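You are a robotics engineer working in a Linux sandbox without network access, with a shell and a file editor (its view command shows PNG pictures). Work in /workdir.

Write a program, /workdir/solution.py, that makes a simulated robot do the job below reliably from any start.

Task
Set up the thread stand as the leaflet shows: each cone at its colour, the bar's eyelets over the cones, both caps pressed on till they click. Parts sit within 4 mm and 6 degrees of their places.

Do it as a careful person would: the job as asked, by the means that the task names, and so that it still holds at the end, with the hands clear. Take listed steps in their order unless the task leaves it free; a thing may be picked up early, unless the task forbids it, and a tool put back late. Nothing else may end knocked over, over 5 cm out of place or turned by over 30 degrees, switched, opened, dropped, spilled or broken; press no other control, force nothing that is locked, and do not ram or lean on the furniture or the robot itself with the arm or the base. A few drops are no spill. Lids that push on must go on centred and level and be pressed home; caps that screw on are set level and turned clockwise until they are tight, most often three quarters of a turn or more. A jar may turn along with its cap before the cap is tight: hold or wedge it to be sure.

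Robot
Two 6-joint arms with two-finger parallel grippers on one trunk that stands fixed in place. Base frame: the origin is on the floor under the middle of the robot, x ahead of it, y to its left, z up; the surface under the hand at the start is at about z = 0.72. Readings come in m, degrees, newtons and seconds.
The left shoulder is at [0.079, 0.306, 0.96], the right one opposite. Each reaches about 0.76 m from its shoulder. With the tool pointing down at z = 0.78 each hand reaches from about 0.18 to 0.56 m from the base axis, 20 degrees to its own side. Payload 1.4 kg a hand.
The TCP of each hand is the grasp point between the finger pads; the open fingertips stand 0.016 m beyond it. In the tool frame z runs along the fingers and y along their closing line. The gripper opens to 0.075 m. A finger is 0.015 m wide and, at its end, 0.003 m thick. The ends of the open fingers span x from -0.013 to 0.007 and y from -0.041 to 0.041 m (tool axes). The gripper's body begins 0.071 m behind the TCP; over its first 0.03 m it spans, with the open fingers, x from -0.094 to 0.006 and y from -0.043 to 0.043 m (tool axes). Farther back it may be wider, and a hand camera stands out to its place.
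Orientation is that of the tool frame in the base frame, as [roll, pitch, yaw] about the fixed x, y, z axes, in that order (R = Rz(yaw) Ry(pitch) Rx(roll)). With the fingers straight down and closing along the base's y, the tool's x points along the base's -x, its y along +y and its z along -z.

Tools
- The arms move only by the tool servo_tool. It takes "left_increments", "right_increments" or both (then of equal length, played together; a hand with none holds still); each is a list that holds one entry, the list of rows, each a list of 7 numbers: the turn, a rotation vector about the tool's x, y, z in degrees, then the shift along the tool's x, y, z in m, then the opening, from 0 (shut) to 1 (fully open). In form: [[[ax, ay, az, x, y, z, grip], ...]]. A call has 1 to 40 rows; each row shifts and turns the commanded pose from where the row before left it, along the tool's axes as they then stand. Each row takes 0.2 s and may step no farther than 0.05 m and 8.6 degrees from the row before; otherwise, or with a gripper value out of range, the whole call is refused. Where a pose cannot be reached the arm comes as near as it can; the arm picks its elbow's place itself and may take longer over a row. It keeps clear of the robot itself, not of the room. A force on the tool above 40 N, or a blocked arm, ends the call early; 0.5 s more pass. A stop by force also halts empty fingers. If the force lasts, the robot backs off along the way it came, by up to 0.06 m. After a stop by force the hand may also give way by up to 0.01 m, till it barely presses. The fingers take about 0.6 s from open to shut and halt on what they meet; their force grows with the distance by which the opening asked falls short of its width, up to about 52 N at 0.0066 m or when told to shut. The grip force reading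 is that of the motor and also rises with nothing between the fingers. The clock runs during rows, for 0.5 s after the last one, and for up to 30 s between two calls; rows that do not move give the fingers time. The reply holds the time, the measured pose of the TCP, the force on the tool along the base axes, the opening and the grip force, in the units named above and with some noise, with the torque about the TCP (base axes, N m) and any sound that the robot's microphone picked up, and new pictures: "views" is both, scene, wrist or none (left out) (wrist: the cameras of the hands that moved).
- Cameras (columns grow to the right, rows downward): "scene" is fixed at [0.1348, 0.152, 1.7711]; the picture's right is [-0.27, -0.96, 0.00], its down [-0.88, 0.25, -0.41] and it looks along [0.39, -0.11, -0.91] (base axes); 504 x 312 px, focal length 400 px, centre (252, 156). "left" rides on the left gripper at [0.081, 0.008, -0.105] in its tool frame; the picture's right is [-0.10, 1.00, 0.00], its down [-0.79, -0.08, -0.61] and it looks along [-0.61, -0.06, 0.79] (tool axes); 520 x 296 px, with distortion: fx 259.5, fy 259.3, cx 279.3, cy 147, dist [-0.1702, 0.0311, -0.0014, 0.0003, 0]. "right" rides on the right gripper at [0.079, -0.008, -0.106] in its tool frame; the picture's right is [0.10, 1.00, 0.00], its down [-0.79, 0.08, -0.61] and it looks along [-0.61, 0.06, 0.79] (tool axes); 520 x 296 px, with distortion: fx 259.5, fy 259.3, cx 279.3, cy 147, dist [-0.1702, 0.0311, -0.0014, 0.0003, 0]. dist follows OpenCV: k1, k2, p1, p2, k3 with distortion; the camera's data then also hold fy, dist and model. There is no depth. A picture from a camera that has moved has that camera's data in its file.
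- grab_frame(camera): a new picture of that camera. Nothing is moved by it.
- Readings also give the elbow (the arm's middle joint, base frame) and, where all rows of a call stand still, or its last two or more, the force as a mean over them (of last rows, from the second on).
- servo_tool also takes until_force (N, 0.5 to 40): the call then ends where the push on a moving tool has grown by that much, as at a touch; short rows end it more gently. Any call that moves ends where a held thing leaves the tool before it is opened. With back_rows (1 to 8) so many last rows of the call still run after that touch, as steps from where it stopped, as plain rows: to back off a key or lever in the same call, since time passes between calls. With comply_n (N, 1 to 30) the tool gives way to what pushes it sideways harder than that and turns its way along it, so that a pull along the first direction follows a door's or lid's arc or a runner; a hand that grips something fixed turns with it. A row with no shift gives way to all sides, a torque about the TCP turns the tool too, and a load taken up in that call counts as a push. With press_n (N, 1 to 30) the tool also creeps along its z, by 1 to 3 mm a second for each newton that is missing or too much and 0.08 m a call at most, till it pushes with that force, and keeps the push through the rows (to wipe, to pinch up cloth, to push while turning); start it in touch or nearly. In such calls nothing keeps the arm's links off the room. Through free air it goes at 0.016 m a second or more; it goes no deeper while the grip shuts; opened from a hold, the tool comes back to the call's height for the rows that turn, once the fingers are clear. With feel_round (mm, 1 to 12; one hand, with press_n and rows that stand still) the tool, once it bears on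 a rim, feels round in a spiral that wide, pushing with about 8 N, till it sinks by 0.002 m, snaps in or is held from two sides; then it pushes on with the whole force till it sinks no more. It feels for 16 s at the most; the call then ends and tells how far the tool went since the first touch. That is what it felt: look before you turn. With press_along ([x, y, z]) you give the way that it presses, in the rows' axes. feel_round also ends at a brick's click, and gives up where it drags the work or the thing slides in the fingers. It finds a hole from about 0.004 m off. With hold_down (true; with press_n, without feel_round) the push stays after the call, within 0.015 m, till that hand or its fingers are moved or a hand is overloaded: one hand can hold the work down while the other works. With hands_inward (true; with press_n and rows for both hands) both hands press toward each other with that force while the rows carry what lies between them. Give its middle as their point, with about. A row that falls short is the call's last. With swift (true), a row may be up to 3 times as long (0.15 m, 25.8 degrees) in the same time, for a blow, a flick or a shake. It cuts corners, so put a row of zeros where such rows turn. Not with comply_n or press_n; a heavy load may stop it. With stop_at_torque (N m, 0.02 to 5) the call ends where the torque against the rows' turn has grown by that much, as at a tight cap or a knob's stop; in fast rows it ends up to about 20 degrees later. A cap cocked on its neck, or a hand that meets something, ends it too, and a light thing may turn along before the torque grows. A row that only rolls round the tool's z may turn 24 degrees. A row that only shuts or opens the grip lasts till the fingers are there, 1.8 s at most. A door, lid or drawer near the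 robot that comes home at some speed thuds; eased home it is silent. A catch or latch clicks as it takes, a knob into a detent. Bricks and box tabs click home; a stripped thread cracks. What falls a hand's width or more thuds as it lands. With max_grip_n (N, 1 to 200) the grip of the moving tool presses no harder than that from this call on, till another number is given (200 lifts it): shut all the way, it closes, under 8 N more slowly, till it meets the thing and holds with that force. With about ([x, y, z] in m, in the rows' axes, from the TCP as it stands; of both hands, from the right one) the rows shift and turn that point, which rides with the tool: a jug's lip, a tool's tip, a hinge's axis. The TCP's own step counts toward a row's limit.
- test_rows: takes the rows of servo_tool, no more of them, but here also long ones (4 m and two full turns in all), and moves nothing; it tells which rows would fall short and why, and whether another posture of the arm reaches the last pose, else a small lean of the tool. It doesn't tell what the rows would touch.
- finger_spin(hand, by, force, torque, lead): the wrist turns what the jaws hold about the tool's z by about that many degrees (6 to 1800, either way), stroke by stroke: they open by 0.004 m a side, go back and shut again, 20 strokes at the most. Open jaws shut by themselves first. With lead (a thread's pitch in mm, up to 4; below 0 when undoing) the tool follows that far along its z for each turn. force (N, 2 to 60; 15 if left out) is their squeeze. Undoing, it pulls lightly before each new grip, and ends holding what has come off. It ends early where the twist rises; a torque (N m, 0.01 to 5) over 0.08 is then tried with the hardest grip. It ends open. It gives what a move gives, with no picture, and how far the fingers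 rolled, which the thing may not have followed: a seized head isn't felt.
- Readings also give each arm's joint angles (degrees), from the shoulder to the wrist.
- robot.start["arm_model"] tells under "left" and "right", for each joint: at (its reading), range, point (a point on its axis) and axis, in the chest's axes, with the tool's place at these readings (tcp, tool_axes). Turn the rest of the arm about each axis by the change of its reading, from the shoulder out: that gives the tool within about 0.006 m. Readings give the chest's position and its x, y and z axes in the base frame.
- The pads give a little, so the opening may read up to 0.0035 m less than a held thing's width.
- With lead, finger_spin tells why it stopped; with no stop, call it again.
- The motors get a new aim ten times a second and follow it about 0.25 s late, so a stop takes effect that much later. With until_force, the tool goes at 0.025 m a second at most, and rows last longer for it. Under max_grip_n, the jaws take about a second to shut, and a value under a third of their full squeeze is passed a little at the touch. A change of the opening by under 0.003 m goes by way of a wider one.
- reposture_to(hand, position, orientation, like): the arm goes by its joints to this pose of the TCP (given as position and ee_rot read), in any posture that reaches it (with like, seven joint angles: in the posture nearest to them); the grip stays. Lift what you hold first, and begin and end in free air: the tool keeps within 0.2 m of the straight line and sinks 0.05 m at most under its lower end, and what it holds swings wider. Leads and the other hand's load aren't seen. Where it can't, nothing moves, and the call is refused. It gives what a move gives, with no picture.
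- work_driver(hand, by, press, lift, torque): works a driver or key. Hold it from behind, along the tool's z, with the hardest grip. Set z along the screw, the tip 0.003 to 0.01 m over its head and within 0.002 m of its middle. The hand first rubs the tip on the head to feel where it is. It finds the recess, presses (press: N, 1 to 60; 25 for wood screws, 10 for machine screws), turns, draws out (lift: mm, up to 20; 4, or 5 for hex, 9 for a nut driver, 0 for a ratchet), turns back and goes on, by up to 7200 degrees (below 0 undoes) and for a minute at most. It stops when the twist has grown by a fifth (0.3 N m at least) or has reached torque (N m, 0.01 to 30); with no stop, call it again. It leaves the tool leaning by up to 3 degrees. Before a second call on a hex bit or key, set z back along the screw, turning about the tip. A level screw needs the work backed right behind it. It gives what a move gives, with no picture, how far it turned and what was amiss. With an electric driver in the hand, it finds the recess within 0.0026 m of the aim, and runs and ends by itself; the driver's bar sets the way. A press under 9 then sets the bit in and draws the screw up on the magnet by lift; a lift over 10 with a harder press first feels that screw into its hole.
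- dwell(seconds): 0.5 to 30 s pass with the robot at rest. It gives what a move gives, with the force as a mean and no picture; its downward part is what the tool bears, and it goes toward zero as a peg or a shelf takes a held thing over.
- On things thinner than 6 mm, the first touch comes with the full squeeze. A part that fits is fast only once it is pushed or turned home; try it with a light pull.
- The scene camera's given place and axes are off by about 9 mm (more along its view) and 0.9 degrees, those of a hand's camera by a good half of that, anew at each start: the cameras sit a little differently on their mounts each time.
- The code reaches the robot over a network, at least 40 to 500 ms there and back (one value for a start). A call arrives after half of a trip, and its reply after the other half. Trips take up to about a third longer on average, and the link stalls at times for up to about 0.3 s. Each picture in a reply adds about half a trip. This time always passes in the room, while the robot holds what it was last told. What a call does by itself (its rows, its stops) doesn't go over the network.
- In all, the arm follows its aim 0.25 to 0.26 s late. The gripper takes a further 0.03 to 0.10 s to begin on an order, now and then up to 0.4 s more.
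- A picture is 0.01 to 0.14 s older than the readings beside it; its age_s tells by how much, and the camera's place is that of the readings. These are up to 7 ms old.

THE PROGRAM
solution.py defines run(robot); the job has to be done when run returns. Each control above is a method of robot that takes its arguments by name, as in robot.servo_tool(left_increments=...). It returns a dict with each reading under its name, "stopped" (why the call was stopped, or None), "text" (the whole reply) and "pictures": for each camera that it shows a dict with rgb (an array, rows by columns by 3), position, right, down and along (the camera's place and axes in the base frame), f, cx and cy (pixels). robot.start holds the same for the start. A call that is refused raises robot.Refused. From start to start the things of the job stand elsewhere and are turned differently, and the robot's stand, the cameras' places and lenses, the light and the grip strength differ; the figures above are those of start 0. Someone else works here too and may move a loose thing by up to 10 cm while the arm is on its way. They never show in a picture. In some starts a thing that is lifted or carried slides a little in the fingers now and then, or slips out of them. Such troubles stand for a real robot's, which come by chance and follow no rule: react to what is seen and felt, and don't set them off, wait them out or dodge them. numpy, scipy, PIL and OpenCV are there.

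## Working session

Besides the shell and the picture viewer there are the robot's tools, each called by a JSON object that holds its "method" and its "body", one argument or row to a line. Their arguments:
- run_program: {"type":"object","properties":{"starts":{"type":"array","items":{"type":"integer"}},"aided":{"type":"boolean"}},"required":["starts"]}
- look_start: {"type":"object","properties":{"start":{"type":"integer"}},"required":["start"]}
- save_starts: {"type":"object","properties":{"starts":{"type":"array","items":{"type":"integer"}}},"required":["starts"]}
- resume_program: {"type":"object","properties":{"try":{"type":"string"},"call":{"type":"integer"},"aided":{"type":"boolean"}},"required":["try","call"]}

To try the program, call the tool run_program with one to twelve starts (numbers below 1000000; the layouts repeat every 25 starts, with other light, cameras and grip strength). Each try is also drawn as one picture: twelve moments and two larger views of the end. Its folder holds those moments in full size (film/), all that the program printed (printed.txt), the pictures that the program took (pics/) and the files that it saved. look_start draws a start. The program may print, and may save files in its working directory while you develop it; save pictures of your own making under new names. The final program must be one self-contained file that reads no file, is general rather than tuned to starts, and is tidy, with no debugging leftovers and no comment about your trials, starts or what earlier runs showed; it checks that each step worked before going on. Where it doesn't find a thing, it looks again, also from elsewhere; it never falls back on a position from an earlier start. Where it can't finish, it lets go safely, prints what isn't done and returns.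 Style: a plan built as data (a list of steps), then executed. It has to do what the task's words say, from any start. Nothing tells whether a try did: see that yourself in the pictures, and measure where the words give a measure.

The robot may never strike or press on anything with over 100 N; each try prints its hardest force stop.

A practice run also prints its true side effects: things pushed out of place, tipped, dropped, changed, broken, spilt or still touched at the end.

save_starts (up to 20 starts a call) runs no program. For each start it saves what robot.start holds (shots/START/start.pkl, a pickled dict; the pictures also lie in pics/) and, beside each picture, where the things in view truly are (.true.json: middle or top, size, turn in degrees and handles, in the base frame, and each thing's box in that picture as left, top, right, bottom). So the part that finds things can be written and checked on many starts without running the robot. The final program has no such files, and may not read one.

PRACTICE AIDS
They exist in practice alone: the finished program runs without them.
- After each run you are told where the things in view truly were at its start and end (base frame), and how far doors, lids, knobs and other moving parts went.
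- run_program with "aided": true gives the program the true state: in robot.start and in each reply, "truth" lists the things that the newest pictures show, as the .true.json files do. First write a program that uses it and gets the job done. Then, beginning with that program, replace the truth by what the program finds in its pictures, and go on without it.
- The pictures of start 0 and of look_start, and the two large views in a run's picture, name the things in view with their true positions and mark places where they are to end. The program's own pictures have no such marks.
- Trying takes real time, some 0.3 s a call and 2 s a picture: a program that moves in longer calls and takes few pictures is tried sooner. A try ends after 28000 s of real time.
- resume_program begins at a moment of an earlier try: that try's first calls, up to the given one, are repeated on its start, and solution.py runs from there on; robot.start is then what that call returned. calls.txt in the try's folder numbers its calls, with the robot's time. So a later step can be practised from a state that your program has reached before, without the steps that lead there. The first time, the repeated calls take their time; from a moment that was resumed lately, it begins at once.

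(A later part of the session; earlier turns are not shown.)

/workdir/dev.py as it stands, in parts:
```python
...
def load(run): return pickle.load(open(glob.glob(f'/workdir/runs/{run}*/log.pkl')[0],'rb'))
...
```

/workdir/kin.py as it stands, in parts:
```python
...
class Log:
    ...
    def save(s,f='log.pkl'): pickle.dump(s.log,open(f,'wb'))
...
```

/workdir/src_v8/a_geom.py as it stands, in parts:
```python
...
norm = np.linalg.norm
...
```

View /workdir/v/b.png

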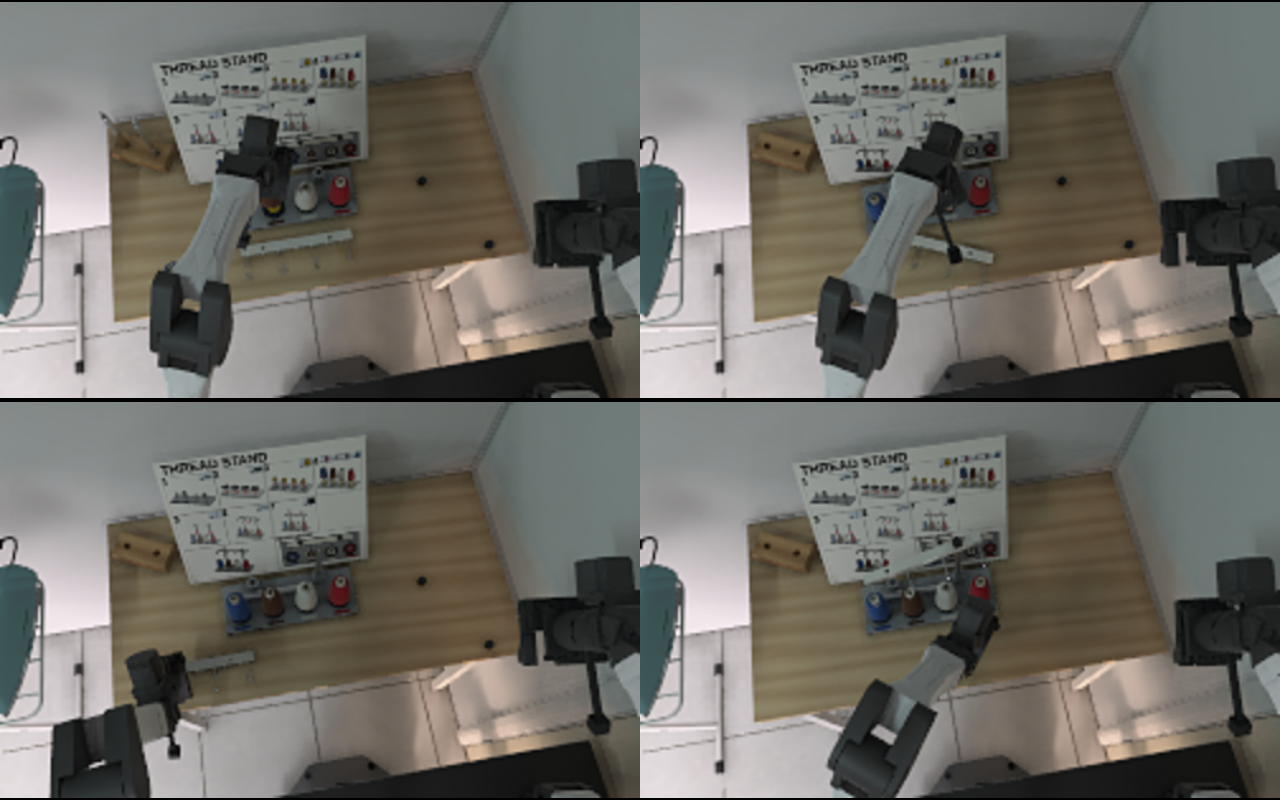

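View /workdir/v/a.png

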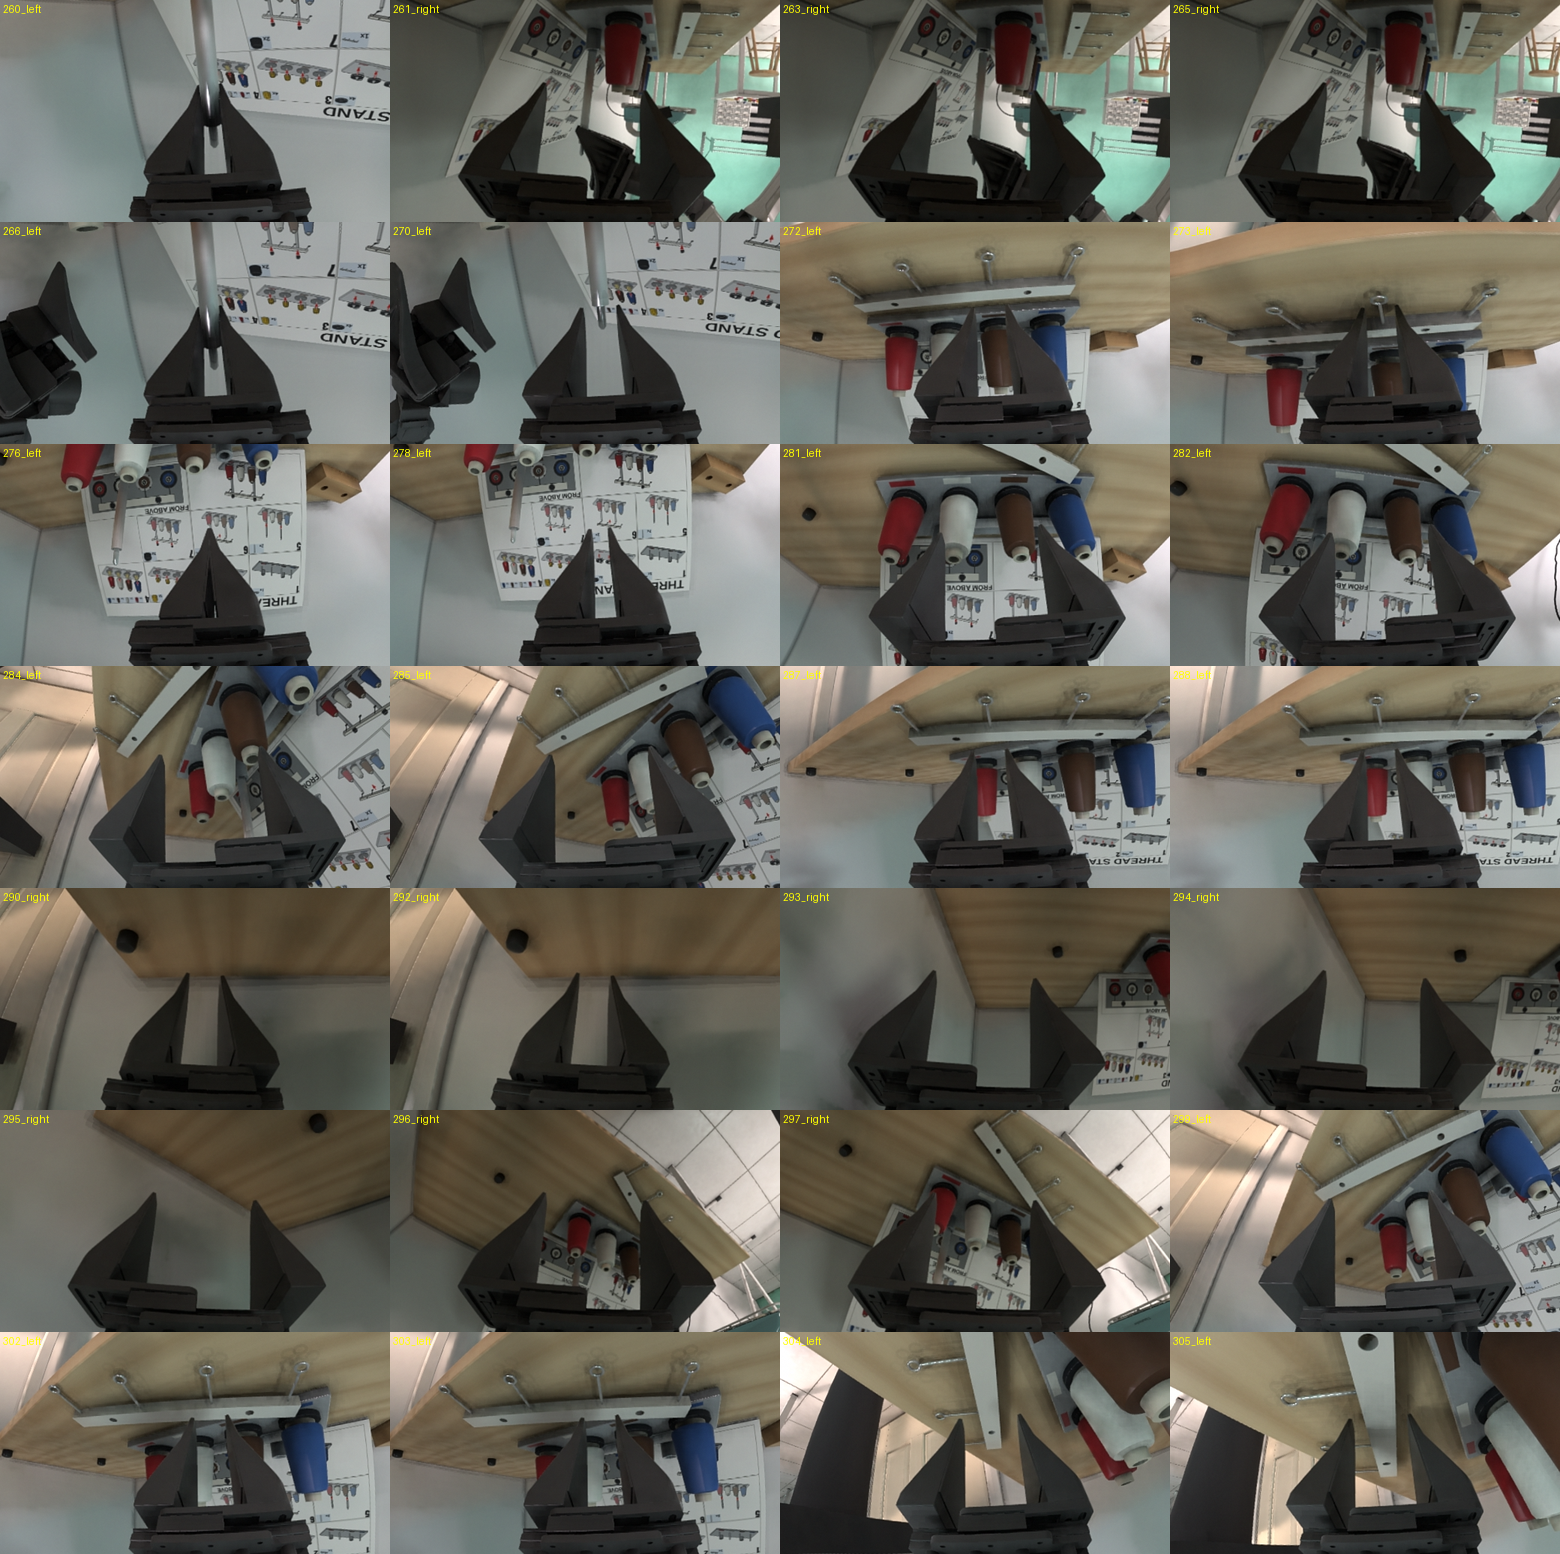

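```bash
cd /workdir; python - <<'E'
import json,numpy as np
for n in (211,214,221,225,226,227,231,237,240,243,244,247,254,255,258,259,260,266,270):
    d=json.load(open(f'runs/029_start84/pics/{n}_left.json'))
    p=np.array(d['position']); r,dn,al=map(np.array,(d['right'],d['down'],d['along']))
    # tool frame from camera axes
    Rc=np.c_[r,dn,al]; Rl=np.c_[[-0.10,1,0],[-0.79,-0.08,-0.61],[-0.61,-0.06,0.79]]
    R=Rc@np.linalg.inv(Rl); t=p-R@np.array([0.081,0.008,-0.105])
    print(n, (t*1000).round(1), 'tilt',np.degrees(np.arccos(-R[2,2]/np.linalg.norm(R[:,2]))).round(1), 'az', np.degrees(np.arctan2(R[1,2],R[0,2])).round(0))
E
cat src/d_belief.py | sed -n 1,229p
```

```text
211 [729.1 356.3 877.9] tilt 55.2 az 5.0
214 [617.  152.5 940.3] tilt 55.9 az -14.0
221 [609.7 146.8 911.8] tilt 57.4 az -16.0
225 [598.4 151.5 924.1] tilt 56.4 az -16.0
226 [593.9 148.6 911.9] tilt 47.8 az -15.0
227 [617.6 145.4 868.8] tilt 47.5 az -15.0
231 [613.7 148.9 934.9] tilt 48.1 az -43.0
237 [615.8 149.6 907.4] tilt 47.0 az -44.0
240 [601.6 155.9 912. ] tilt 46.7 az -44.0
243 [730.7 416.1 915.3] tilt 67.2 az 10.0
244 [759.3 416.9 873.5] tilt 67.5 az 10.0
247 [607.1  -6.6 928.8] tilt 66.4 az -30.0
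254 [615.3  -3.3 915.7] tilt 67.6 az -29.0
255 [617.4  -3.9 914.8] tilt 68.9 az -29.0
258 [616.7  -5.3 917.1] tilt 69.2 az -29.0
259 [616.3  -5.3 915.2] tilt 69.8 az -29.0
260 [616.3  -7.4 914.4] tilt 70.7 az -30.0
266 [615.3  -2.6 907. ] tilt 71.8 az -30.0
270 [596.9   6.6 911.2] tilt 73.0 az -29.0

# ---------------------------------------------------------------- what the robot believes

class Belief:
    """A Kalman filter over a tree of poses. Doubts are twists in each pose's own axes."""

    def __init__(self):
        self.doubt = np.zeros((0, 0))
        self.members = []

    def add(self, member, doubt):
        member.slots = len(self.doubt) + np.arange(len(doubt))
        self.doubt = np.pad(self.doubt, (0, len(doubt)))
        self.members.append(member)
        self.loosen(member, doubt)
        return member

    def remove(self, member):
        self.members.remove(member)
        self.doubt = np.delete(np.delete(self.doubt, member.slots, 0), member.slots, 1)
        for other in self.members:
            other.slots = other.slots - len(member.slots) * (other.slots > member.slots[0])

    def loosen(self, member, doubt):
        self.doubt[np.ix_(member.slots, member.slots)] += doubt

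    def fade(self, slots, keep, doubt):
        """Keeps only a share of what is known about these slots, and adds new doubt."""
        self.doubt[slots] *= keep
        self.doubt[:, slots] *= keep
        self.doubt[np.ix_(slots, slots)] += doubt

    def reset(self, thing, parent, local, doubt):
        thing.parent, thing.local = parent, local
        self.fade(thing.slots, 0, doubt)

    def slopes(self, member):
        out = np.zeros((6, len(self.doubt)))
        if member is not None:
            if member.parent is not None:
                out = adjoint(inverse(member.local)) @ self.slopes(member.parent)
            out[:, member.slots] += member.own_slopes()
        return out

    def relative(self, origin, member):
        """The member's pose as seen from origin (None is the room), and its slopes over the state."""
        pose = member.pose if origin is None else inverse(origin.pose) @ member.pose
        return pose, self.slopes(member) - adjoint(inverse(pose)) @ self.slopes(origin)

    def doubt_between(self, origin, member):
        slopes = self.relative(origin, member)[1]
        return slopes @ self.doubt @ slopes.T

    def attach(self, thing, parent):
        """From now on the thing rides with this parent."""
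        local, slopes = self.relative(parent, thing)
        change = np.eye(len(self.doubt))
        change[thing.slots] = slopes
        self.doubt = change @ self.doubt @ change.T
        thing.parent, thing.local = parent, local

    def spin(self, thing, angle):
        """Turns the frame of a round thing about its axis, which changes nothing."""
        change = np.eye(len(self.doubt))
        change[np.ix_(thing.slots, thing.slots)] = adjoint(turn(Z, -angle))
        self.doubt = change @ self.doubt @ change.T
        thing.local = thing.local @ turn(Z, angle)

    def surprise(self, origin, member, measured, weight):
        """The squared distance, in standard deviations, of a measured pose from the expected one."""
        pose, slopes = self.relative(origin, member)
        off = to_twist(inverse(pose) @ measured)
        return off @ np.linalg.solve(np.eye(6) + weight @ slopes @ self.doubt @ slopes.T, weight @ off)

    def absorb(self, origin, member, measured, weight, pull=np.zeros(6)):
        """Takes in a measured pose of the member, with its inverse covariance."""
        total = np.zeros(len(self.doubt))
        for _ in range(4):
            pose, slopes = self.relative(origin, member)
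            off = to_twist(inverse(pose) @ measured) + slopes @ total
            linked = self.doubt @ slopes.T
            gain = linked @ np.linalg.inv(np.eye(6) + weight @ slopes @ linked)
            step = gain @ (weight @ off + pull) - total
            total += step
            for other in self.members:
                other.correct(step[other.slots])
            if np.abs(step).max() < 2e-3:
                break
        self.doubt -= gain @ weight @ linked.T
        self.doubt = (self.doubt + self.doubt.T) / 2


class Thing:
    """Anything with a pose: a part, the stand, a camera."""

    def __init__(self, kind, parent, local):
        self.kind, self.parent, self.local = kind, parent, local
        self.seat = None
        self.sightings = self.misses = self.tries = 0

    @property
    def shape(self):
        return SHAPES[self.kind]

    @property
    def pose(self):
        return self.local if self.parent is None else self.parent.pose @ self.local

    @property
    def middle(self):
        return apply(self.pose, self.shape.middle)

    @staticmethod
    def own_slopes():
        return np.eye(6)

    def correct(self, step):
        self.local = self.local @ from_twist(step)


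FRICTION = np.array([0.28, 0.8, 0.6, 0.6, 0.48, 0.33]) * DEG
PLAY = np.array([3.0, 0.8, 0.5, 0.2, 1.9, 1.1]) * 1e-3
JOINT_ZEROS = np.array([0, 0, -13.77, 13.79, -90, 0]) * DEG
USUAL = np.array([0, 35, 60, 50, 0, 0]) * DEG
REST = np.array([8, -12, 95, 82, 0, 0]) * DEG
DRIFT = np.array([0.06, 0.07, 0.1, 0.12, 0.1, 0.1]) * DEG
STRETCHED = 30 * DEG  # with the elbow bent less than this, the joints trail more and settle slowly
FLEX = 0.08  # what share of a joint's strain bends the link beyond it


class Arm:
    """One arm: its readings, and the errors that lie between them and the fingers' true pose.

    The errors are, six of each: the joints' zeros, gains, sag and play, a drift that is
    forgotten as the arm moves, the pose of the arm's root and that of the fingers.
    """

    parent = None

    def __init__(self, side, start, belief):
        self.side, self.belief = side, belief
        model = start['arm_model'][side]
        self.root = shift(np.add(start['chest position'], (*model['point'][0][:2], model['point'][1][2])))
        self.errors = np.zeros(42)
        self.errors[18:24] = -PLAY
        widths = np.r_[[0.04] * 6, [0.008] * 6, [0.005] * 6, [0.0006] * 6, DRIFT]
        belief.add(self, np.diag(np.r_[widths ** 2, np.diag(spread(7, 1.2)), np.diag(spread(1.5, 0.4))]))
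        self.slack, self.strain = np.zeros(6), np.zeros(6)
        self.q = self.joints_in(start)
        self.command = self.q.copy()
        self.opening = start[side + '_opening']
        self.lead = np.array([-FRICTION, FRICTION])
        self.grip = 1.0
        self.adrift = True
        self.held = self.hold = None
        self.refresh()
        self.rest = self.true_frames(REST * (np.sign(self.root[1, 3]), 1, 1, 1, 1, 1))
        picture = start['pictures'][side]
        mount = shift(picture['position'])
        mount[:3, :3] = Rotation.from_matrix(np.c_[picture['right'], picture['down'], picture['along']]).as_matrix()
        self.camera = belief.add(Thing('camera', self, inverse(self.read_pose(start)) @ mount), spread(6, 0.6))

    def read_pose(self, reply):
        pose = shift(reply[self.side + '_position'])
        pose[:3, :3] = Rotation.from_euler('xyz', reply[self.side + '_ee_rot'], degrees=True).as_matrix()
        return pose

    def joints_in(self, reply):
        """The joint angles, made finer than they are read by way of the tool's position."""
        q = np.radians(reply[self.side + '_joint angles'])[[0, 1, 3, 4, 5, 6]] + JOINT_ZEROS
        q = q * (-1, 1, 1, 1, -1, -1) if self.side == 'left' else q
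        frames = forward(q)
        off = to_twist(inverse(self.root @ frames[6]) @ self.read_pose(reply)) * (7, 7, 7, 1, 1, 1)
        slopes = jacobian(frames) * np.c_[[7, 7, 7, 1, 1, 1]]
        return q + np.linalg.solve(slopes.T @ slopes + np.eye(6), slopes.T @ off)

    @staticmethod
    def bends(q, slack):
        return np.stack(np.broadcast_arrays(1.0, q - USUAL, weight_torques(forward(q)), slack, 1.0), -2)

    def true_frames(self, q, slack=0.0):
        bent = q + (self.bends(q, slack) * self.errors[:30].reshape(5, 6)).sum(-2)
        frames = self.root @ from_twist(self.errors[30:36]) @ forward(bent)
        frames[..., 6, :, :] = frames[..., 6, :, :] @ from_twist(self.errors[36:])
        return frames

    def joints_for(self, pose, slack=0.0):
        """The readings at which the fingers truly stand at the pose, and how far inside their limits."""
        root, fingers = self.root @ from_twist(self.errors[30:36]), from_twist(self.errors[36:])
        bent = backward(inverse(root) @ pose @ inverse(fingers))
        q = bent
        for _ in range(2):
            q = bent - (self.bends(q, slack) * self.errors[:30].reshape(5, 6)).sum(-2)
        room = np.minimum(q - LIMITS[0], LIMITS[1] - q).min(-1)
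        return q, np.where(bent[..., 2] > 0, room, -1.0)

    def refresh(self):
        self.frames = self.true_frames(self.q - FLEX * self.strain, self.slack)
        self.pose = self.frames[6]

    def own_slopes(self):
        joints = jacobian(self.frames)
        root = adjoint(inverse(self.pose) @ self.root @ from_twist(self.errors[30:36]))
        return np.concatenate([joints * row for row in self.bends(self.q, self.slack)] + [root, np.eye(6)], 1)

    def correct(self, step):
        self.errors += step
        self.refresh()

    def follow(self, reply, commands=()):
        """Takes in the readings after these commands: on which side of its play each joint lies, and
        its strain, which is its lag beyond what friction explains."""
        q, motor, last = self.joints_in(reply), self.q, self.q
        for command in commands:
            motor = np.clip(motor, command - FRICTION, command + FRICTION)
            stop = np.where(np.abs(motor - q) > 0.35 * DEG, motor, last)
            self.slack, last = np.clip(self.slack + (stop - last) / PLAY, -1, 1), stop
        lag = commands[-1] - q if len(commands) else np.zeros(6)
        bound = 2.5 * FRICTION * (1 + (STRETCHED / 1.5 / max(q[2], LIMITS[0, 2])) ** 4)
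        strain = lag - np.clip(lag, -bound, bound)
        self.slack = np.where(strain, np.sign(strain), np.clip(self.slack + (q - last) / PLAY, -1, 1))
        way = norm(q - self.q) + 10 * norm(strain - self.strain)
        keep = np.exp(-(way + 0.01 * (way > 0.1 * DEG)) / 0.4)
        self.errors[24:30] *= keep
        drift = np.diag(DRIFT ** 2 + (2 * FLEX * norm(strain)) ** 2)
        self.belief.fade(self.slots[24:30], keep, drift * (1 - keep ** 2))
        self.q, self.strain, self.opening = q, strain, reply[self.side + '_opening']
        self.refresh()
```

```bash
cd /workdir; python - <<'E'
from PIL import Image
fs=['225_left','237_left','240_left','276_left']
ims=[Image.open(f'runs/029_start84/pics/{f}.png').convert('RGB').resize((780,444),Image.LANCZOS) for f in fs]
w,h=ims[0].size
S=Image.new('RGB',(2*w,2*h))
for i,im in enumerate(ims): S.paste(im,(w*(i%2),h*(i//2)))
S.save('v/b.png')
E
cat src/c_see.py
```

```text
# ---------------------------------------------------------------- pictures

Fit = namedtuple('Fit', 'pose weight pull score count')
SWELL = 0.3  # pixels by which blur may move a whole outline out or in


def merit(fit):
    return (fit.score - 0.35) * fit.count


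class Picture:
    """One picture of a hand camera. All points given to it are in the camera's own frame."""

    def __init__(self, data):
        self.rgb = data['rgb'].astype(np.float32)
        self.size = np.array(self.rgb.shape[1::-1])
        self.focal = np.array([data['f'], data.get('fy', data['f'])])
        self.centre = np.array([data['cx'], data['cy']])
        self.lens = np.array(data.get('dist', np.zeros(5)), float)
        self.masked = np.zeros(self.rgb.shape[:2], np.uint8)
        self.maps = {}
        self.tint = None

    def pixels(self, points):
        depth = np.maximum(points[..., 2], 1e-3)
        x, y = points[..., 0] / depth, points[..., 1] / depth
        k1, k2, p1, p2, k3 = self.lens
        r2 = x * x + y * y
        radial = 1 + r2 * (k1 + r2 * (k2 + r2 * k3))
        bent = np.stack([x * radial + 2 * p1 * x * y + p2 * (r2 + 2 * x * x),
                         y * radial + 2 * p2 * x * y + p1 * (r2 + 2 * y * y)], -1)
        return np.clip(bent * self.focal + self.centre, -9999, 9999)

    def cells(self, pixels, border=3):
        """Rows and columns of the pixels, and which of them show the room."""
        ok = ((pixels > border) & (pixels < self.size - 1 - border)).all(-1)
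        index = np.where(ok[..., None], pixels, 0).round().astype(int)
        return index[..., 1], index[..., 0], ok & (self.masked[index[..., 1], index[..., 0]] == 0)

    def mask_gripper(self, tool, opening):
        for corners in both_fingers(np.r_[FINGER, FINGER_ROOT], opening) + [PALM]:
            rim = np.concatenate([np.linspace(a, b, 5) for a, b in zip(corners, np.roll(corners, -1, 0))])
            cv2.fillPoly(self.masked, [self.pixels(apply(tool, rim * MM)).round().astype(np.int32)], 1)
        self.masked = cv2.dilate(self.masked, np.ones((5, 5), np.uint8))

    def outline(self, shape, pose, blockers=(), anywhere=False):
        """The shape's edge points that are in sight, with their pixels and their normals in the picture."""
        points, tangents = shape.edges(place_of(inverse(pose)))
        seen = apply(pose, points)
        pixels = self.pixels(seen)
        ok = (seen[:, 2] > 0.02) & (self.cells(pixels)[2] | anywhere) & self.unblocked(seen, blockers)
        along = self.pixels(apply(pose, points[ok] + 1e-4 * tangents[ok])) - pixels[ok]
        return points[ok], pixels[ok], along[:, ::-1] * (-1, 1) / (norm(along, axis=1, keepdims=True) + 1e-12)

    @staticmethod
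    def unblocked(points, blockers):
        free = np.ones(len(points), bool)
        for shape, pose, margin in blockers:
            back = inverse(pose)
            free &= ~shape.hides(place_of(back), apply(back, points), margin)
        return free

    def slopes(self, pose, points, normals):
        """How far the edge points move along their normals for a twist of the shape."""
        moved = self.pixels(apply(pose, points + 1e-5 * np.r_[np.zeros((1, 3)), np.eye(3)][:, None]))
        slope = ((moved[1:] - moved[0]) * normals).sum(2).T / 1e-5
        return np.c_[slope, np.cross(points, slope)]

    def steps_across(self, pixels, normals, reach):
        """The places and heights of the colour steps along each normal."""
        offsets = np.arange(-reach - 2, reach + 2.01, 0.5)
        grid = (pixels[:, None, None] + offsets[:, None, None] * normals[:, None, None]
                + np.array([-1, 0, 1])[:, None] * (normals[:, ::-1] * (1, -1))[:, None, None])
        values = cv2.remap(self.rgb, grid.reshape(len(pixels), -1, 2).astype(np.float32), None,
                           cv2.INTER_CUBIC, borderMode=cv2.BORDER_REPLICATE)
        values = values.reshape(len(pixels), -1, 3, 3).mean(2)
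        height = norm(values[:, 3:] - values[:, :-3], axis=2)
        before, here, after = height[:, :-2], height[:, 1:-1], height[:, 2:]
        peak = (here > before) & (here >= after)
        finer = 0.25 * (before - after) / np.minimum(before - 2 * here + after, -1e-6)
        return offsets[1:-4] + 0.75 + np.where(peak, finer, 0), np.where(peak, here, 0)

    def fit(self, shape, expected, doubt, blockers=(), start=None, slack=3.0):
        """Draws the shape's outline onto the picture's edges, from slack pixels off."""
        pose = expected if start is None else start
        for width in [w for w in (4.0, 2.5, 1.6) if w <= slack] + [1.1, 0.7]:
            points, pixels, normals = self.outline(shape, pose, blockers)
            if len(points) < 6:
                return Fit(pose, np.zeros((6, 6)), np.zeros(6), 0.0, 0)
            offsets, heights = self.steps_across(pixels, normals, np.ceil(2.5 * width))
            strength = np.minimum(heights / 12, 1) ** 2 * np.sqrt(np.minimum(heights / 40, 1))
            slopes, home, step = self.slopes(pose, points, normals), to_twist(inverse(pose) @ expected), np.zeros(6)
            for _ in range(4):
                belief = strength * np.exp(-0.5 * ((offsets - (slopes @ step)[:, None]) / width) ** 2)
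                total = belief.sum(1)
                trust = total / (total + 0.15)
                swelling = trust @ slopes / (trust.sum() + (width / SWELL) ** 2)
                weighted = (slopes - swelling).T * trust / width ** 2
                weight, pull = weighted @ slopes, weighted @ ((belief * offsets).sum(1) / (total + 1e-9))
                step = home + doubt @ np.linalg.solve(np.eye(6) + weight @ doubt, pull - weight @ home)
            pose = pose @ from_twist(step)
        return Fit(pose, weight, pull - weight @ step, trust.mean(), len(trust))

    def edge_map(self, blur):
        """For eight directions, how near each pixel lies to an edge across that direction."""
        if blur not in self.maps:
            smooth = cv2.GaussianBlur(self.rgb, (0, 0), 0.8)
            gx, gy = cv2.Sobel(smooth, cv2.CV_32F, 1, 0) / 8, cv2.Sobel(smooth, cv2.CV_32F, 0, 1) / 8
            xx, xy, yy = (gx * gx).sum(2), (gx * gy).sum(2), (gy * gy).sum(2)
            strength = np.minimum(np.sqrt(xx + yy) / 10, 1) * (self.masked == 0)
            angle = 0.5 * np.arctan2(2 * xy, xx - yy)
            layers = [(strength * np.cos(angle - k * np.pi / 8) ** 8).astype(np.float32) for k in range(8)]
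            self.maps[blur] = np.array([cv2.GaussianBlur(cv2.dilate(layer, np.ones((blur, blur), np.uint8)),
                                                         (0, 0), blur / 3) for layer in layers])
        return self.maps[blur]

    def edge_scores(self, shape, typical, poses, blur, blockers=()):
        """How well the outline, as it looks at a typical pose, meets edges at each of the poses."""
        points, _, normals = self.outline(shape, typical, blockers, anywhere=True)
        every = max(1, len(points) // 70)
        direction = np.round(bearing(normals[::every]) / (np.pi / 8)).astype(int) % 8
        rows, columns, ok = self.cells(self.pixels(apply(poses, points[::every])))
        return ((self.edge_map(blur)[direction, rows, columns] - 0.35) * ok).sum(1) / max(1, len(direction))

    def step_scores(self, shape, typical, poses, blockers):
        """Like edge_scores, for an outline between two plain areas; thin printed lines don't count."""
        points, _, normals = self.outline(shape, typical, blockers)
        pixels, logs = self.pixels(apply(poses, points)), np.log(cv2.medianBlur(self.rgb, 5) + 6)
        sides = [self.cells(pixels + side * normals) for side in (-2, 2)]
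        steps = norm(logs[sides[0][:2]] - logs[sides[1][:2]], axis=-1) * sides[0][2] * sides[1][2]
        return np.sqrt(np.minimum(steps, 0.4)).sum(-1)

    def search(self, shape, expected, doubt, blockers=(), start=None, within=None, draws=1500, tries=3):
        """Like fit, for a shape whose place is known too roughly for that."""
        start = expected if start is None else start
        steps = np.random.default_rng(0).multivariate_normal(np.zeros(6), doubt if within is None else within,
                                                             draws, method='eigh', check_valid='ignore')
        scores = self.edge_scores(shape, start, start @ from_twist(steps), 5, blockers)
        fits = [self.fit(shape, expected, doubt, blockers, start @ from_twist(steps[i]))
                for i in np.argsort(-scores)[:tries]]
        return max(fits, key=merit)

    def features(self):
        """Brightness and two hues for each pixel, as logarithms."""
        if 'features' not in self.maps:
            logs = np.log(cv2.GaussianBlur(self.rgb, (0, 0), 0.7) + 6)
            self.maps['features'] = logs @ np.array([[1 / 3, 1, 0.5], [1 / 3, -1, 0.5], [1 / 3, 0, -1]], np.float32)
        return self.maps['features']

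    def colour_map(self, colour):
        """How much each pixel looks like the colour, measured against the table's."""
        if colour not in self.maps:
            if colour == 'vivid':
                self.maps[colour] = np.max([self.colour_map(c) for c in THREADS], 0)
            else:
                middle, width = COLOURS[colour]
                off = np.maximum(np.abs(self.features() - self.tint - middle) / width - 1, 0)
                self.maps[colour] = np.exp(-2 * (off ** 2).sum(2))
        return self.maps[colour]

    def colour_scores(self, shape, poses, blockers=()):
        """The share of the shape's painted points that show their colour, and the share in sight."""
        scores, shares = [], []
        for colour, points in shape.probes:
            seen = apply(poses, points)
            rows, columns, ok = self.cells(self.pixels(seen))
            ok &= self.unblocked(seen.reshape(-1, 3), blockers).reshape(ok.shape)
            scores.append((self.colour_map(colour)[rows, columns] * ok).sum(-1) / np.maximum(ok.sum(-1), 1))
            shares.append(ok.mean(-1))
        return np.mean(scores, 0), np.mean(shares, 0)
```

View /workdir/v/b.png

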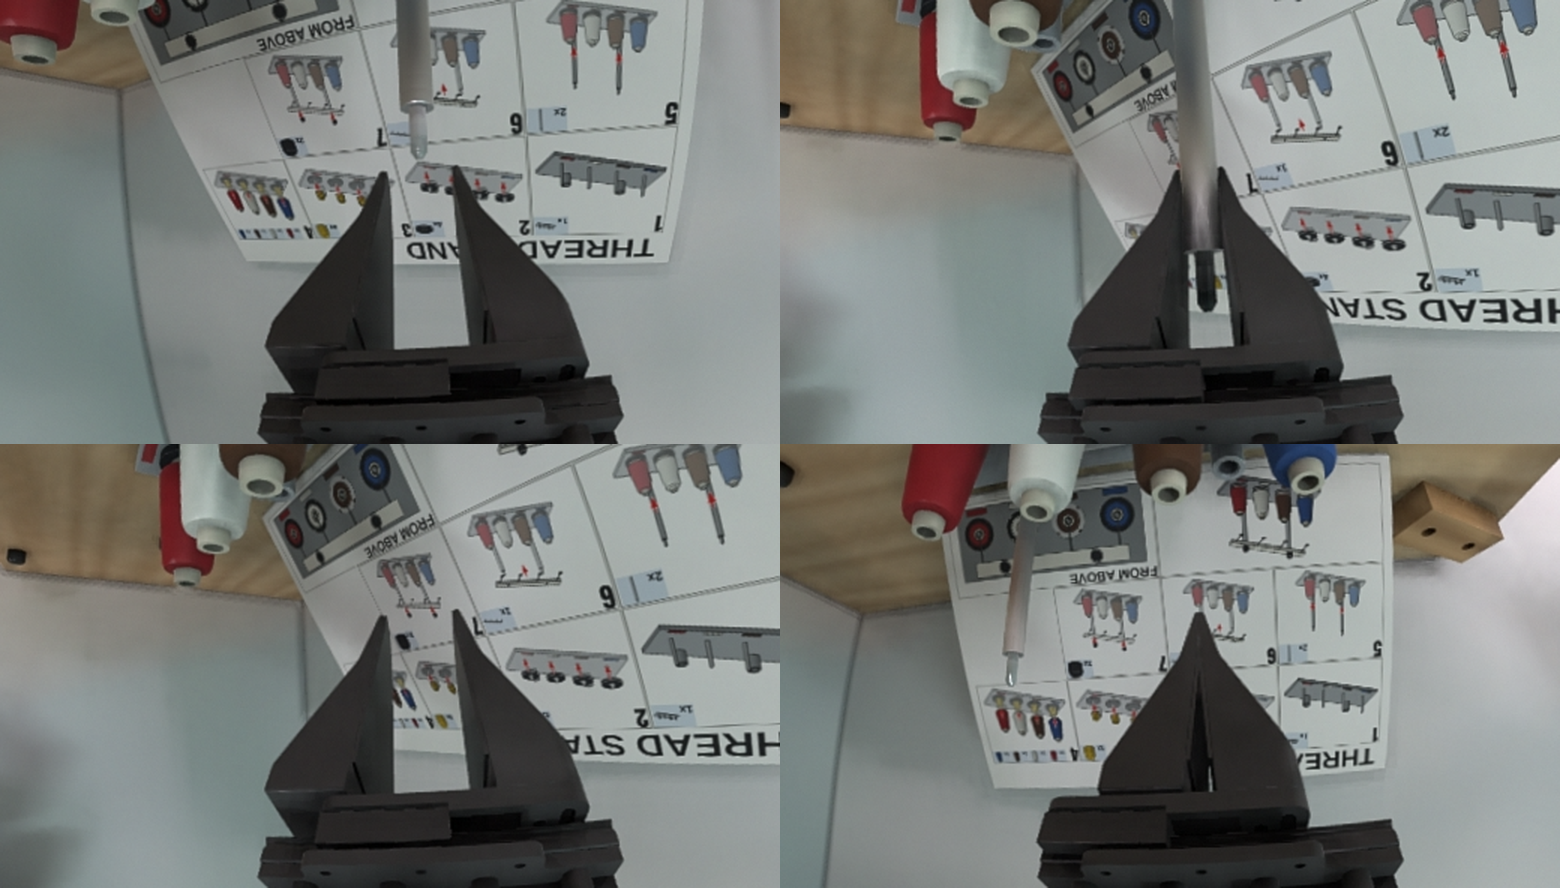

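```bash
cd /workdir; cat build.py; cat harness.py; cat sm.py; python build.py
```

```text
# build.py [final] | [RUN CALL] [extra.py]
import glob,sys,re,ast,collections
s=''.join(open(f).read() for f in sorted(glob.glob('/workdir/src/[a-y]_*.py')))
a=sys.argv[1:]; extra=''.join(open(x).read() for x in a if x.endswith('.py')); a=[x for x in a if not x.endswith('.py')]
if a!=['final']: s+=open('/workdir/harness.py').read()+'RESUME=%r\n'%((a[0],int(a[1])) if a else None,)+extra
else:
    s=re.sub(r'    def (say|checkpoint|note)\(self.*\):\n        pass\n\n','',s)
    s=re.sub(r'^ *(self\.(say|checkpoint|note)\(.*|before = thing\.local)\n','',s,flags=re.M)
    s=re.sub(r'UNITS = .*\n\n\n','',s)
    names=collections.Counter(re.findall(r'[A-Za-z_]\w*',s))
    print('used once:',[n for x in ast.walk(ast.parse(s)) for n in ([x.name] if isinstance(x,(ast.FunctionDef,ast.ClassDef)) else [x.id] if isinstance(x,ast.Name) and isinstance(x.ctx,ast.Store) else [x.attr] if isinstance(x,ast.Attribute) and isinstance(x.ctx,ast.Store) else []) if names[n]<2])
    for f in ast.walk(ast.parse(s)):
        if isinstance(f,ast.FunctionDef):
            st={x.id for x in ast.walk(f) if isinstance(x,ast.Name) and isinstance(x.ctx,ast.Store)}|{x.arg for x in f.args.args}
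            un=st-{x.id for x in ast.walk(f) if isinstance(x,ast.Name) and isinstance(x.ctx,ast.Load)}-{'_','self'}
            if un: print('unused in',f.name,un)
    print('long:',[(i+1,len(l)) for i,l in enumerate(s.split('\n')) if len(l)>120])
open('/workdir/solution.py','w').write(s); compile(s,'s','exec')

# ======== development harness (not part of the final program)
import pickle, os, sys, time, traceback, glob
np.set_printoptions(suppress=True, linewidth=170, precision=2)
class _Log:
    def __init__(s, robot): s.r = robot; s.start = robot.start; s.Refused = robot.Refused; s.log = [('start', {}, robot.start)]
    def __getattr__(s, n):
        f = getattr(s.r, n)
        def g(**k):
            try: r = f(**k)
            except s.Refused as e: _say(None, 'REFUSED', n, e); raise
            s.log.append((n, k, r))
            if r.get('stopped'): _say(None, 'STOPPED', r['stopped'])
            for l in r['text'].split('\n'):
                if any(w in l.lower() for w in ('sound', 'click', 'thud', 'heard', 'fell short', 'microphone')): _say(None, 'TEXT', l)
            return r
        return g
class _P(pickle.Pickler):
    def persistent_id(s, o):
        if isinstance(o, _Log): return 'robot'
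        if isinstance(o, type) and o.__name__ in globals() and globals()[o.__name__] is o: return 'class ' + o.__name__
class _OldGrip:
    def __new__(c, *a): return Grip(*(a[:7] + a[8:] if len(a) == 9 else a))
class _U(pickle.Unpickler):
    def persistent_load(s, i): return _G['robot'] if i == 'robot' else _OldGrip if i == 'class Grip' else globals()[i[6:]]
_G = dict(base=0, views=[], notes=[])
def _n(): return _G['base'] + len(_G['robot'].log) - 1
def _say(self, *w): print(_n(), *w, file=_G['out'], flush=True)
def _checkpoint(self):
    os.makedirs('ck', exist_ok=True); r = self.mover.reply; self.mover.reply = {k: v for k, v in r.items() if k != 'pictures'}
    with open('ck/%d.pkl' % _n(), 'wb') as f: _P(f).dump(self)
    _say(None, 'CHECKPOINT t=%.0f real=%.0f' % (r['time'], time.time() - _G['t0']))
_see = Scene.see
def _see2(self, arm, data, *a, **k):
    _G['notes'] = []; v = _see(self, arm, data, *a, **k)
    _G['views'].append(dict(n=_n(), side=arm.side, data=data, camera=arm.camera.pose.copy(), mount=arm.camera.local.copy(), opening=arm.opening, notes=_G['notes'],
        things=[(t.kind, t.pose.copy(), v.get(t), isinstance(t.parent, Arm), t.seat is not None) for t in self.things]))
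    bad = [n for n in _G['notes'] if n[3] >= 0 and n[5] in [id(t) for t, x in v.items() if x is False]]
    if bad: _say(None, '   misses', [n[:5] for n in bad])
    return v
Scene.see = _see2; Job.say = _say; Job.checkpoint = _checkpoint
Scene.note = lambda s, t, f, b, sh: _G['notes'].append((t.kind, round(float(f.score), 2), f.count, round(float(b), 1), round(sh, 2), id(t)))
def _patch(job):
    S = job.scene
    for t in [t for t in S.things if t.kind == 'trunk']: S.remove(t)
    if not hasattr(S, 'leaflet'):
        S.leaflet = [t for t in S.things if t.kind == 'leaflet'][0]; S.leaflet_votes = -100 * np.abs(place_of(LEAFLET_PLACES)[:, Y]); S.leaflet.local = LEAFLET_PLACES[50]
    for a in job.scene.arms:
        if not hasattr(a, 'rest'): a.rest = a.true_frames(REST * (np.sign(a.root[1, 3]), 1, 1, 1, 1, 1))
def run(robot):
    robot = _G['robot'] = _Log(robot); _G['out'] = open('out.txt', 'w'); _G['t0'] = time.time()
    try:
        if RESUME:
            _G['base'] = RESUME[1]; job = _U(open('/workdir/runs/%s/ck/%d.pkl' % RESUME, 'rb')).load()
            _patch(job)
        else: job = Job(robot)
        job.work()
    except BaseException as e:
        traceback.print_exc(file=_G['out']); print('ENDED BY', repr(e)[:200])
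    finally:
        pickle.dump([(n, k, {a: b for a, b in r.items() if a != 'pictures' or i == 0}) for i, (n, k, r) in enumerate(robot.log)], open('log.pkl', 'wb'))
        pickle.dump(_G['views'], open('views.pkl', 'wb')); _say(None, 'END real=%.0f' % (time.time() - _G['t0'])); _G['out'].close()
# sm.py RUN... : short summary of out.txt
import sys,glob,re
for a in sys.argv[1:]:
  for d in sorted(glob.glob(f'/workdir/runs/{a}*')):
    L=open(d+'/out.txt').read().split('\n'); print('#####',d.split('/')[-1],L[-2]); cur=None; out=[]
    for l in L:
        w=l.split(' ',2)
        if len(w)<2: continue
        k=w[1]
        if k=='==':
            m=re.match(r"(\d+) == \('(\w+)', (\d)\) (\S+).* (right|left) (\(.*\)) cost (\S+) tilt (\d+)",l)
            out.append(f"\n{m[1]} {m[2]}{m[3]} {m[5][0]} {'' if m[4]=='direct' else 'RELAY '}c{m[7]} t{m[8]} "+(l[l.index('lean'):]+' ' if not l.endswith(('lean 0','lean 1')) else ''))
        elif k in('grasp','aim','engage','lower','press'): out.append(k[0])
        elif k=='held':
            v=[float(x) for x in re.findall(r'-?\d+\.?\d*(?:e-?\d+)?',l.split('[')[1])]
            if 'True' not in l or max(map(abs,v))>1.5: out.append(' {'+l+'} ')
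        elif k=='seated':
            v=[float(x) for x in re.findall(r'-?\d+\.?\d*(?:e-?\d+)?',l.split('[')[1])]
            if 'True' not in l or max(map(abs,v))>1.6: out.append(' {'+l+'} ')
        elif k in('CHECKPOINT','opening','view','END'): pass
        elif 'snap' in l: out.append('*')
        else: out.append(' {'+l[:200]+'} ')
    s=''.join(out).split('\n'); print(' | '.join(x for x in s if x))
```

{"method": "run_program", "body": {
  "starts": [84,82]
}}

```text
start 84: the program ran to its end; ended at 928 s after 248 calls; force stops 0; side effects: none; picture: runs/030_start84/film.png
truly, at the start (base frame, m): cone pad middle [0.535, -0.139, 0.724], turned -65.0 degrees; cone holder middle [0.486, -0.331, 0.735], turned -167.0 degrees; thread cone middle [0.436, 0.327, 0.767], turned 113.0 degrees; cone pad middle [0.543, -0.399, 0.724], turned -49.0 degrees; cone holder middle [0.79, -0.354, 0.735], turned -28.0 degrees; thread cone middle [0.458, 0.432, 0.767], turned 102.0 degrees; cone pad middle [0.708, -0.249, 0.724], turned 44.0 degrees; cone holder middle [0.456, -0.141, 0.735], turned -168.0 degrees; thread cone middle [0.457, 0.245, 0.767], turned 115.0 degrees; cone pad middle [0.455, -0.253, 0.724], turned 3.0 degrees; cone holder middle [0.465, -0.394, 0.735], turned 22.0 degrees; thread cone middle [0.635, 0.387, 0.767], turned -130.0 degrees; mast middle [0.759, 0.42, 0.817], turned -25.0 degrees; mast middle [0.729, 0.355, 0.817], turned -25.0 degrees; guide bar middle [0.444, 0.07, 0.726], turned -90.0 degrees; mast cap middle [0.394, -0.354, 0.728], turned 66.0 degrees
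truly, at the end (base frame, m): cone pad middle [0.557, 0.182, 0.738], turned -26.0 degrees; thread cone middle [0.557, 0.181, 0.789], turned 96.0 degrees; cone pad middle [0.557, -0.042, 0.738], turned 51.0 degrees; thread cone middle [0.558, 0.107, 0.789], turned 62.0 degrees; cone pad middle [0.558, 0.033, 0.738], turned 60.0 degrees; thread cone middle [0.557, 0.031, 0.789], turned 95.0 degrees; cone pad middle [0.557, 0.108, 0.738], turned 23.0 degrees; thread cone middle [0.558, -0.043, 0.789], turned -174.0 degrees; mast middle [0.613, -0.005, 0.827], turned -64.0 degrees; mast middle [0.613, 0.145, 0.827], turned -46.0 degrees; guide bar middle [0.588, 0.07, 0.905], turned -90.0 degrees; mast cap middle [0.613, 0.145, 0.92], turned 134.0 degrees; mast cap middle [0.613, -0.005, 0.92], turned -79.0 degrees; iron middle [0.524, 0.619, 0.936], turned 0.0 degrees
truly, parts that move: iron heat dial turns from 0 (shut) to 270 (open) degrees: 0 at the start, 0 to 0 on the way, 0 at the end

start 82: the program ran to its end; ended at 745 s after 213 calls; force stops 0; side effects: none; picture: runs/030_start82/film.png
truly, at the start (base frame, m): cone pad middle [0.547, -0.334, 0.724], turned -106.0 degrees; cone holder middle [0.486, -0.344, 0.735], turned 1.0 degrees; thread cone middle [0.542, 0.261, 0.767], turned -87.0 degrees; cone pad middle [0.421, -0.175, 0.724], turned -2.0 degrees; cone holder middle [0.746, -0.235, 0.735], turned 117.0 degrees; thread cone middle [0.34, 0.344, 0.767], turned -34.0 degrees; cone pad middle [0.53, -0.178, 0.724], turned -13.0 degrees; cone holder middle [0.677, -0.292, 0.735], turned 18.0 degrees; thread cone middle [0.419, 0.258, 0.767], turned -129.0 degrees; cone pad middle [0.668, -0.364, 0.724], turned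 -72.0 degrees; cone holder middle [0.406, -0.292, 0.735], turned 18.0 degrees; thread cone middle [0.556, 0.361, 0.767], turned 154.0 degrees; mast middle [0.659, 0.353, 0.817], turned -6.0 degrees; mast middle [0.652, 0.281, 0.817], turned -6.0 degrees; guide bar middle [0.389, 0.038, 0.726], turned -84.0 degrees; mast cap middle [0.481, -0.245, 0.728], turned -48.0 degrees
truly, at the end (base frame, m): cone pad middle [0.506, 0.057, 0.738], turned -63.0 degrees; thread cone middle [0.506, 0.134, 0.789], turned -103.0 degrees; cone pad middle [0.506, -0.018, 0.738], turned 11.0 degrees; thread cone middle [0.507, 0.056, 0.789], turned -71.0 degrees; cone pad middle [0.507, -0.093, 0.738], turned -11.0 degrees; thread cone middle [0.508, -0.018, 0.789], turned -158.0 degrees; cone pad middle [0.507, 0.133, 0.738], turned -22.0 degrees; thread cone middle [0.507, -0.092, 0.789], turned 105.0 degrees; mast middle [0.563, -0.055, 0.827], turned -48.0 degrees; mast middle [0.563, 0.095, 0.827], turned -27.0 degrees; guide bar middle [0.538, 0.021, 0.905], turned -91.0 degrees; mast cap middle [0.563, -0.055, 0.92], turned -29.0 degrees; mast cap middle [0.563, 0.095, 0.92], turned -142.0 degrees; iron heat dial middle [0.489, 0.57, 0.94], turned to 0.0 degrees (shut 0.0, open 270.0); iron middle [0.474, 0.569, 0.936], turned 0.0 degrees; mast block middle [0.655, 0.317, 0.738], turned -96.0 degrees
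truly, parts that move: iron heat dial turns from 0 (shut) to 270 (open) degrees: 0 at the start, 0 to 0 on the way, 0 at the end
```

```bash
cd /workdir; python sm.py 030
```

```text
##### 030_start82 213 END real=1082
15 pad0 r c0.47 t35 ggg {22 held True [ 2.52  0.16  2.67  2.71  0.25 -0.06]} aaell | 29 pad1 r c0.25 t25 gael | 39 pad2 r c0.23 t15 gaael | 50 pad3 r c0.25 t25 gaaael | 62 holder0 r c0.23 t40 ggaaeel | 75 holder1 r c0.05 t25 ggaael | 87 holder2 r c0.02 t25 gael | 97 holder3 r c0.64 t50 gael | 107 cone3 l c0.12 t30 ggael | 119 cone2 l c0.02 t25 gael | 129 cone1 l c0.02 t25 gael | 139 cone0 l c0.01 t25 gael | 149 mast0 l c0.02 t50 gael | 159 mast1 l c0.02 t50 ggaaaael | 173 bar0 l c0.55 t25 ggael | 184 cap0 r c0.30 t48 ggaael*p | 199 cap1 r c0.20 t35 gaa {207 held None [-0.02 -0.    0.01 -0.    0.   -0.  ]} el*p
##### 030_start84 248 END real=1405
21 pad0 l c0.55 t40 ggggaaael | 36 pad1 r c0.48 t45 gael | 47 pad2 r c0.38 t40 g {52 held True [ 2.31 -0.15  2.79  1.42 -0.05 -0.  ]} aeeell | 60 pad3 r c0.74 t45 gg {66 held True [ 0.67  0.3   0.62  2.2  -0.98  0.  ]} ael | 71 holder0 l c0.30 t30 ggael | 83 holder1 r c0.12 t40 gaaaeel | 97 holder2 r c0.38 t50 gaaeel | 109 holder3 r RELAY c-0.44 t30 gg {116 hook [ 0.09 -0.39  1.07  0.1  -0.01  0.06]}  {117 hook [-2.14  1.45  2.11 -0.48 -0.46  0.09]}  {118 hook [-4.85  0.11  6.76 -0.04 -1.53  0.19]} l | 123 holder3 r c0.08 t40 gaaaeeel | 137 cone3 l c0.07 t35 gael | 148 cone2 l c0.04 t30 gael | 158 cone1 l c0.01 t25 gael | 168 cone0 l c0.01 t25 gael | 178 mast0 l c0.04 t55 gaaaael | 191 mast1 l c0.11 t68 gaeel | 202 bar0 l c0.55 t35 gaael | 213 cap1 r c0.34 t45 ga {221 held None [-0.    0.    0.01  0.   -0.01  0.  ]} el*p | 226 cap0 r RELAY c0.65 t25 gl | 234 cap0 l c0.23 t35 gael*p
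```

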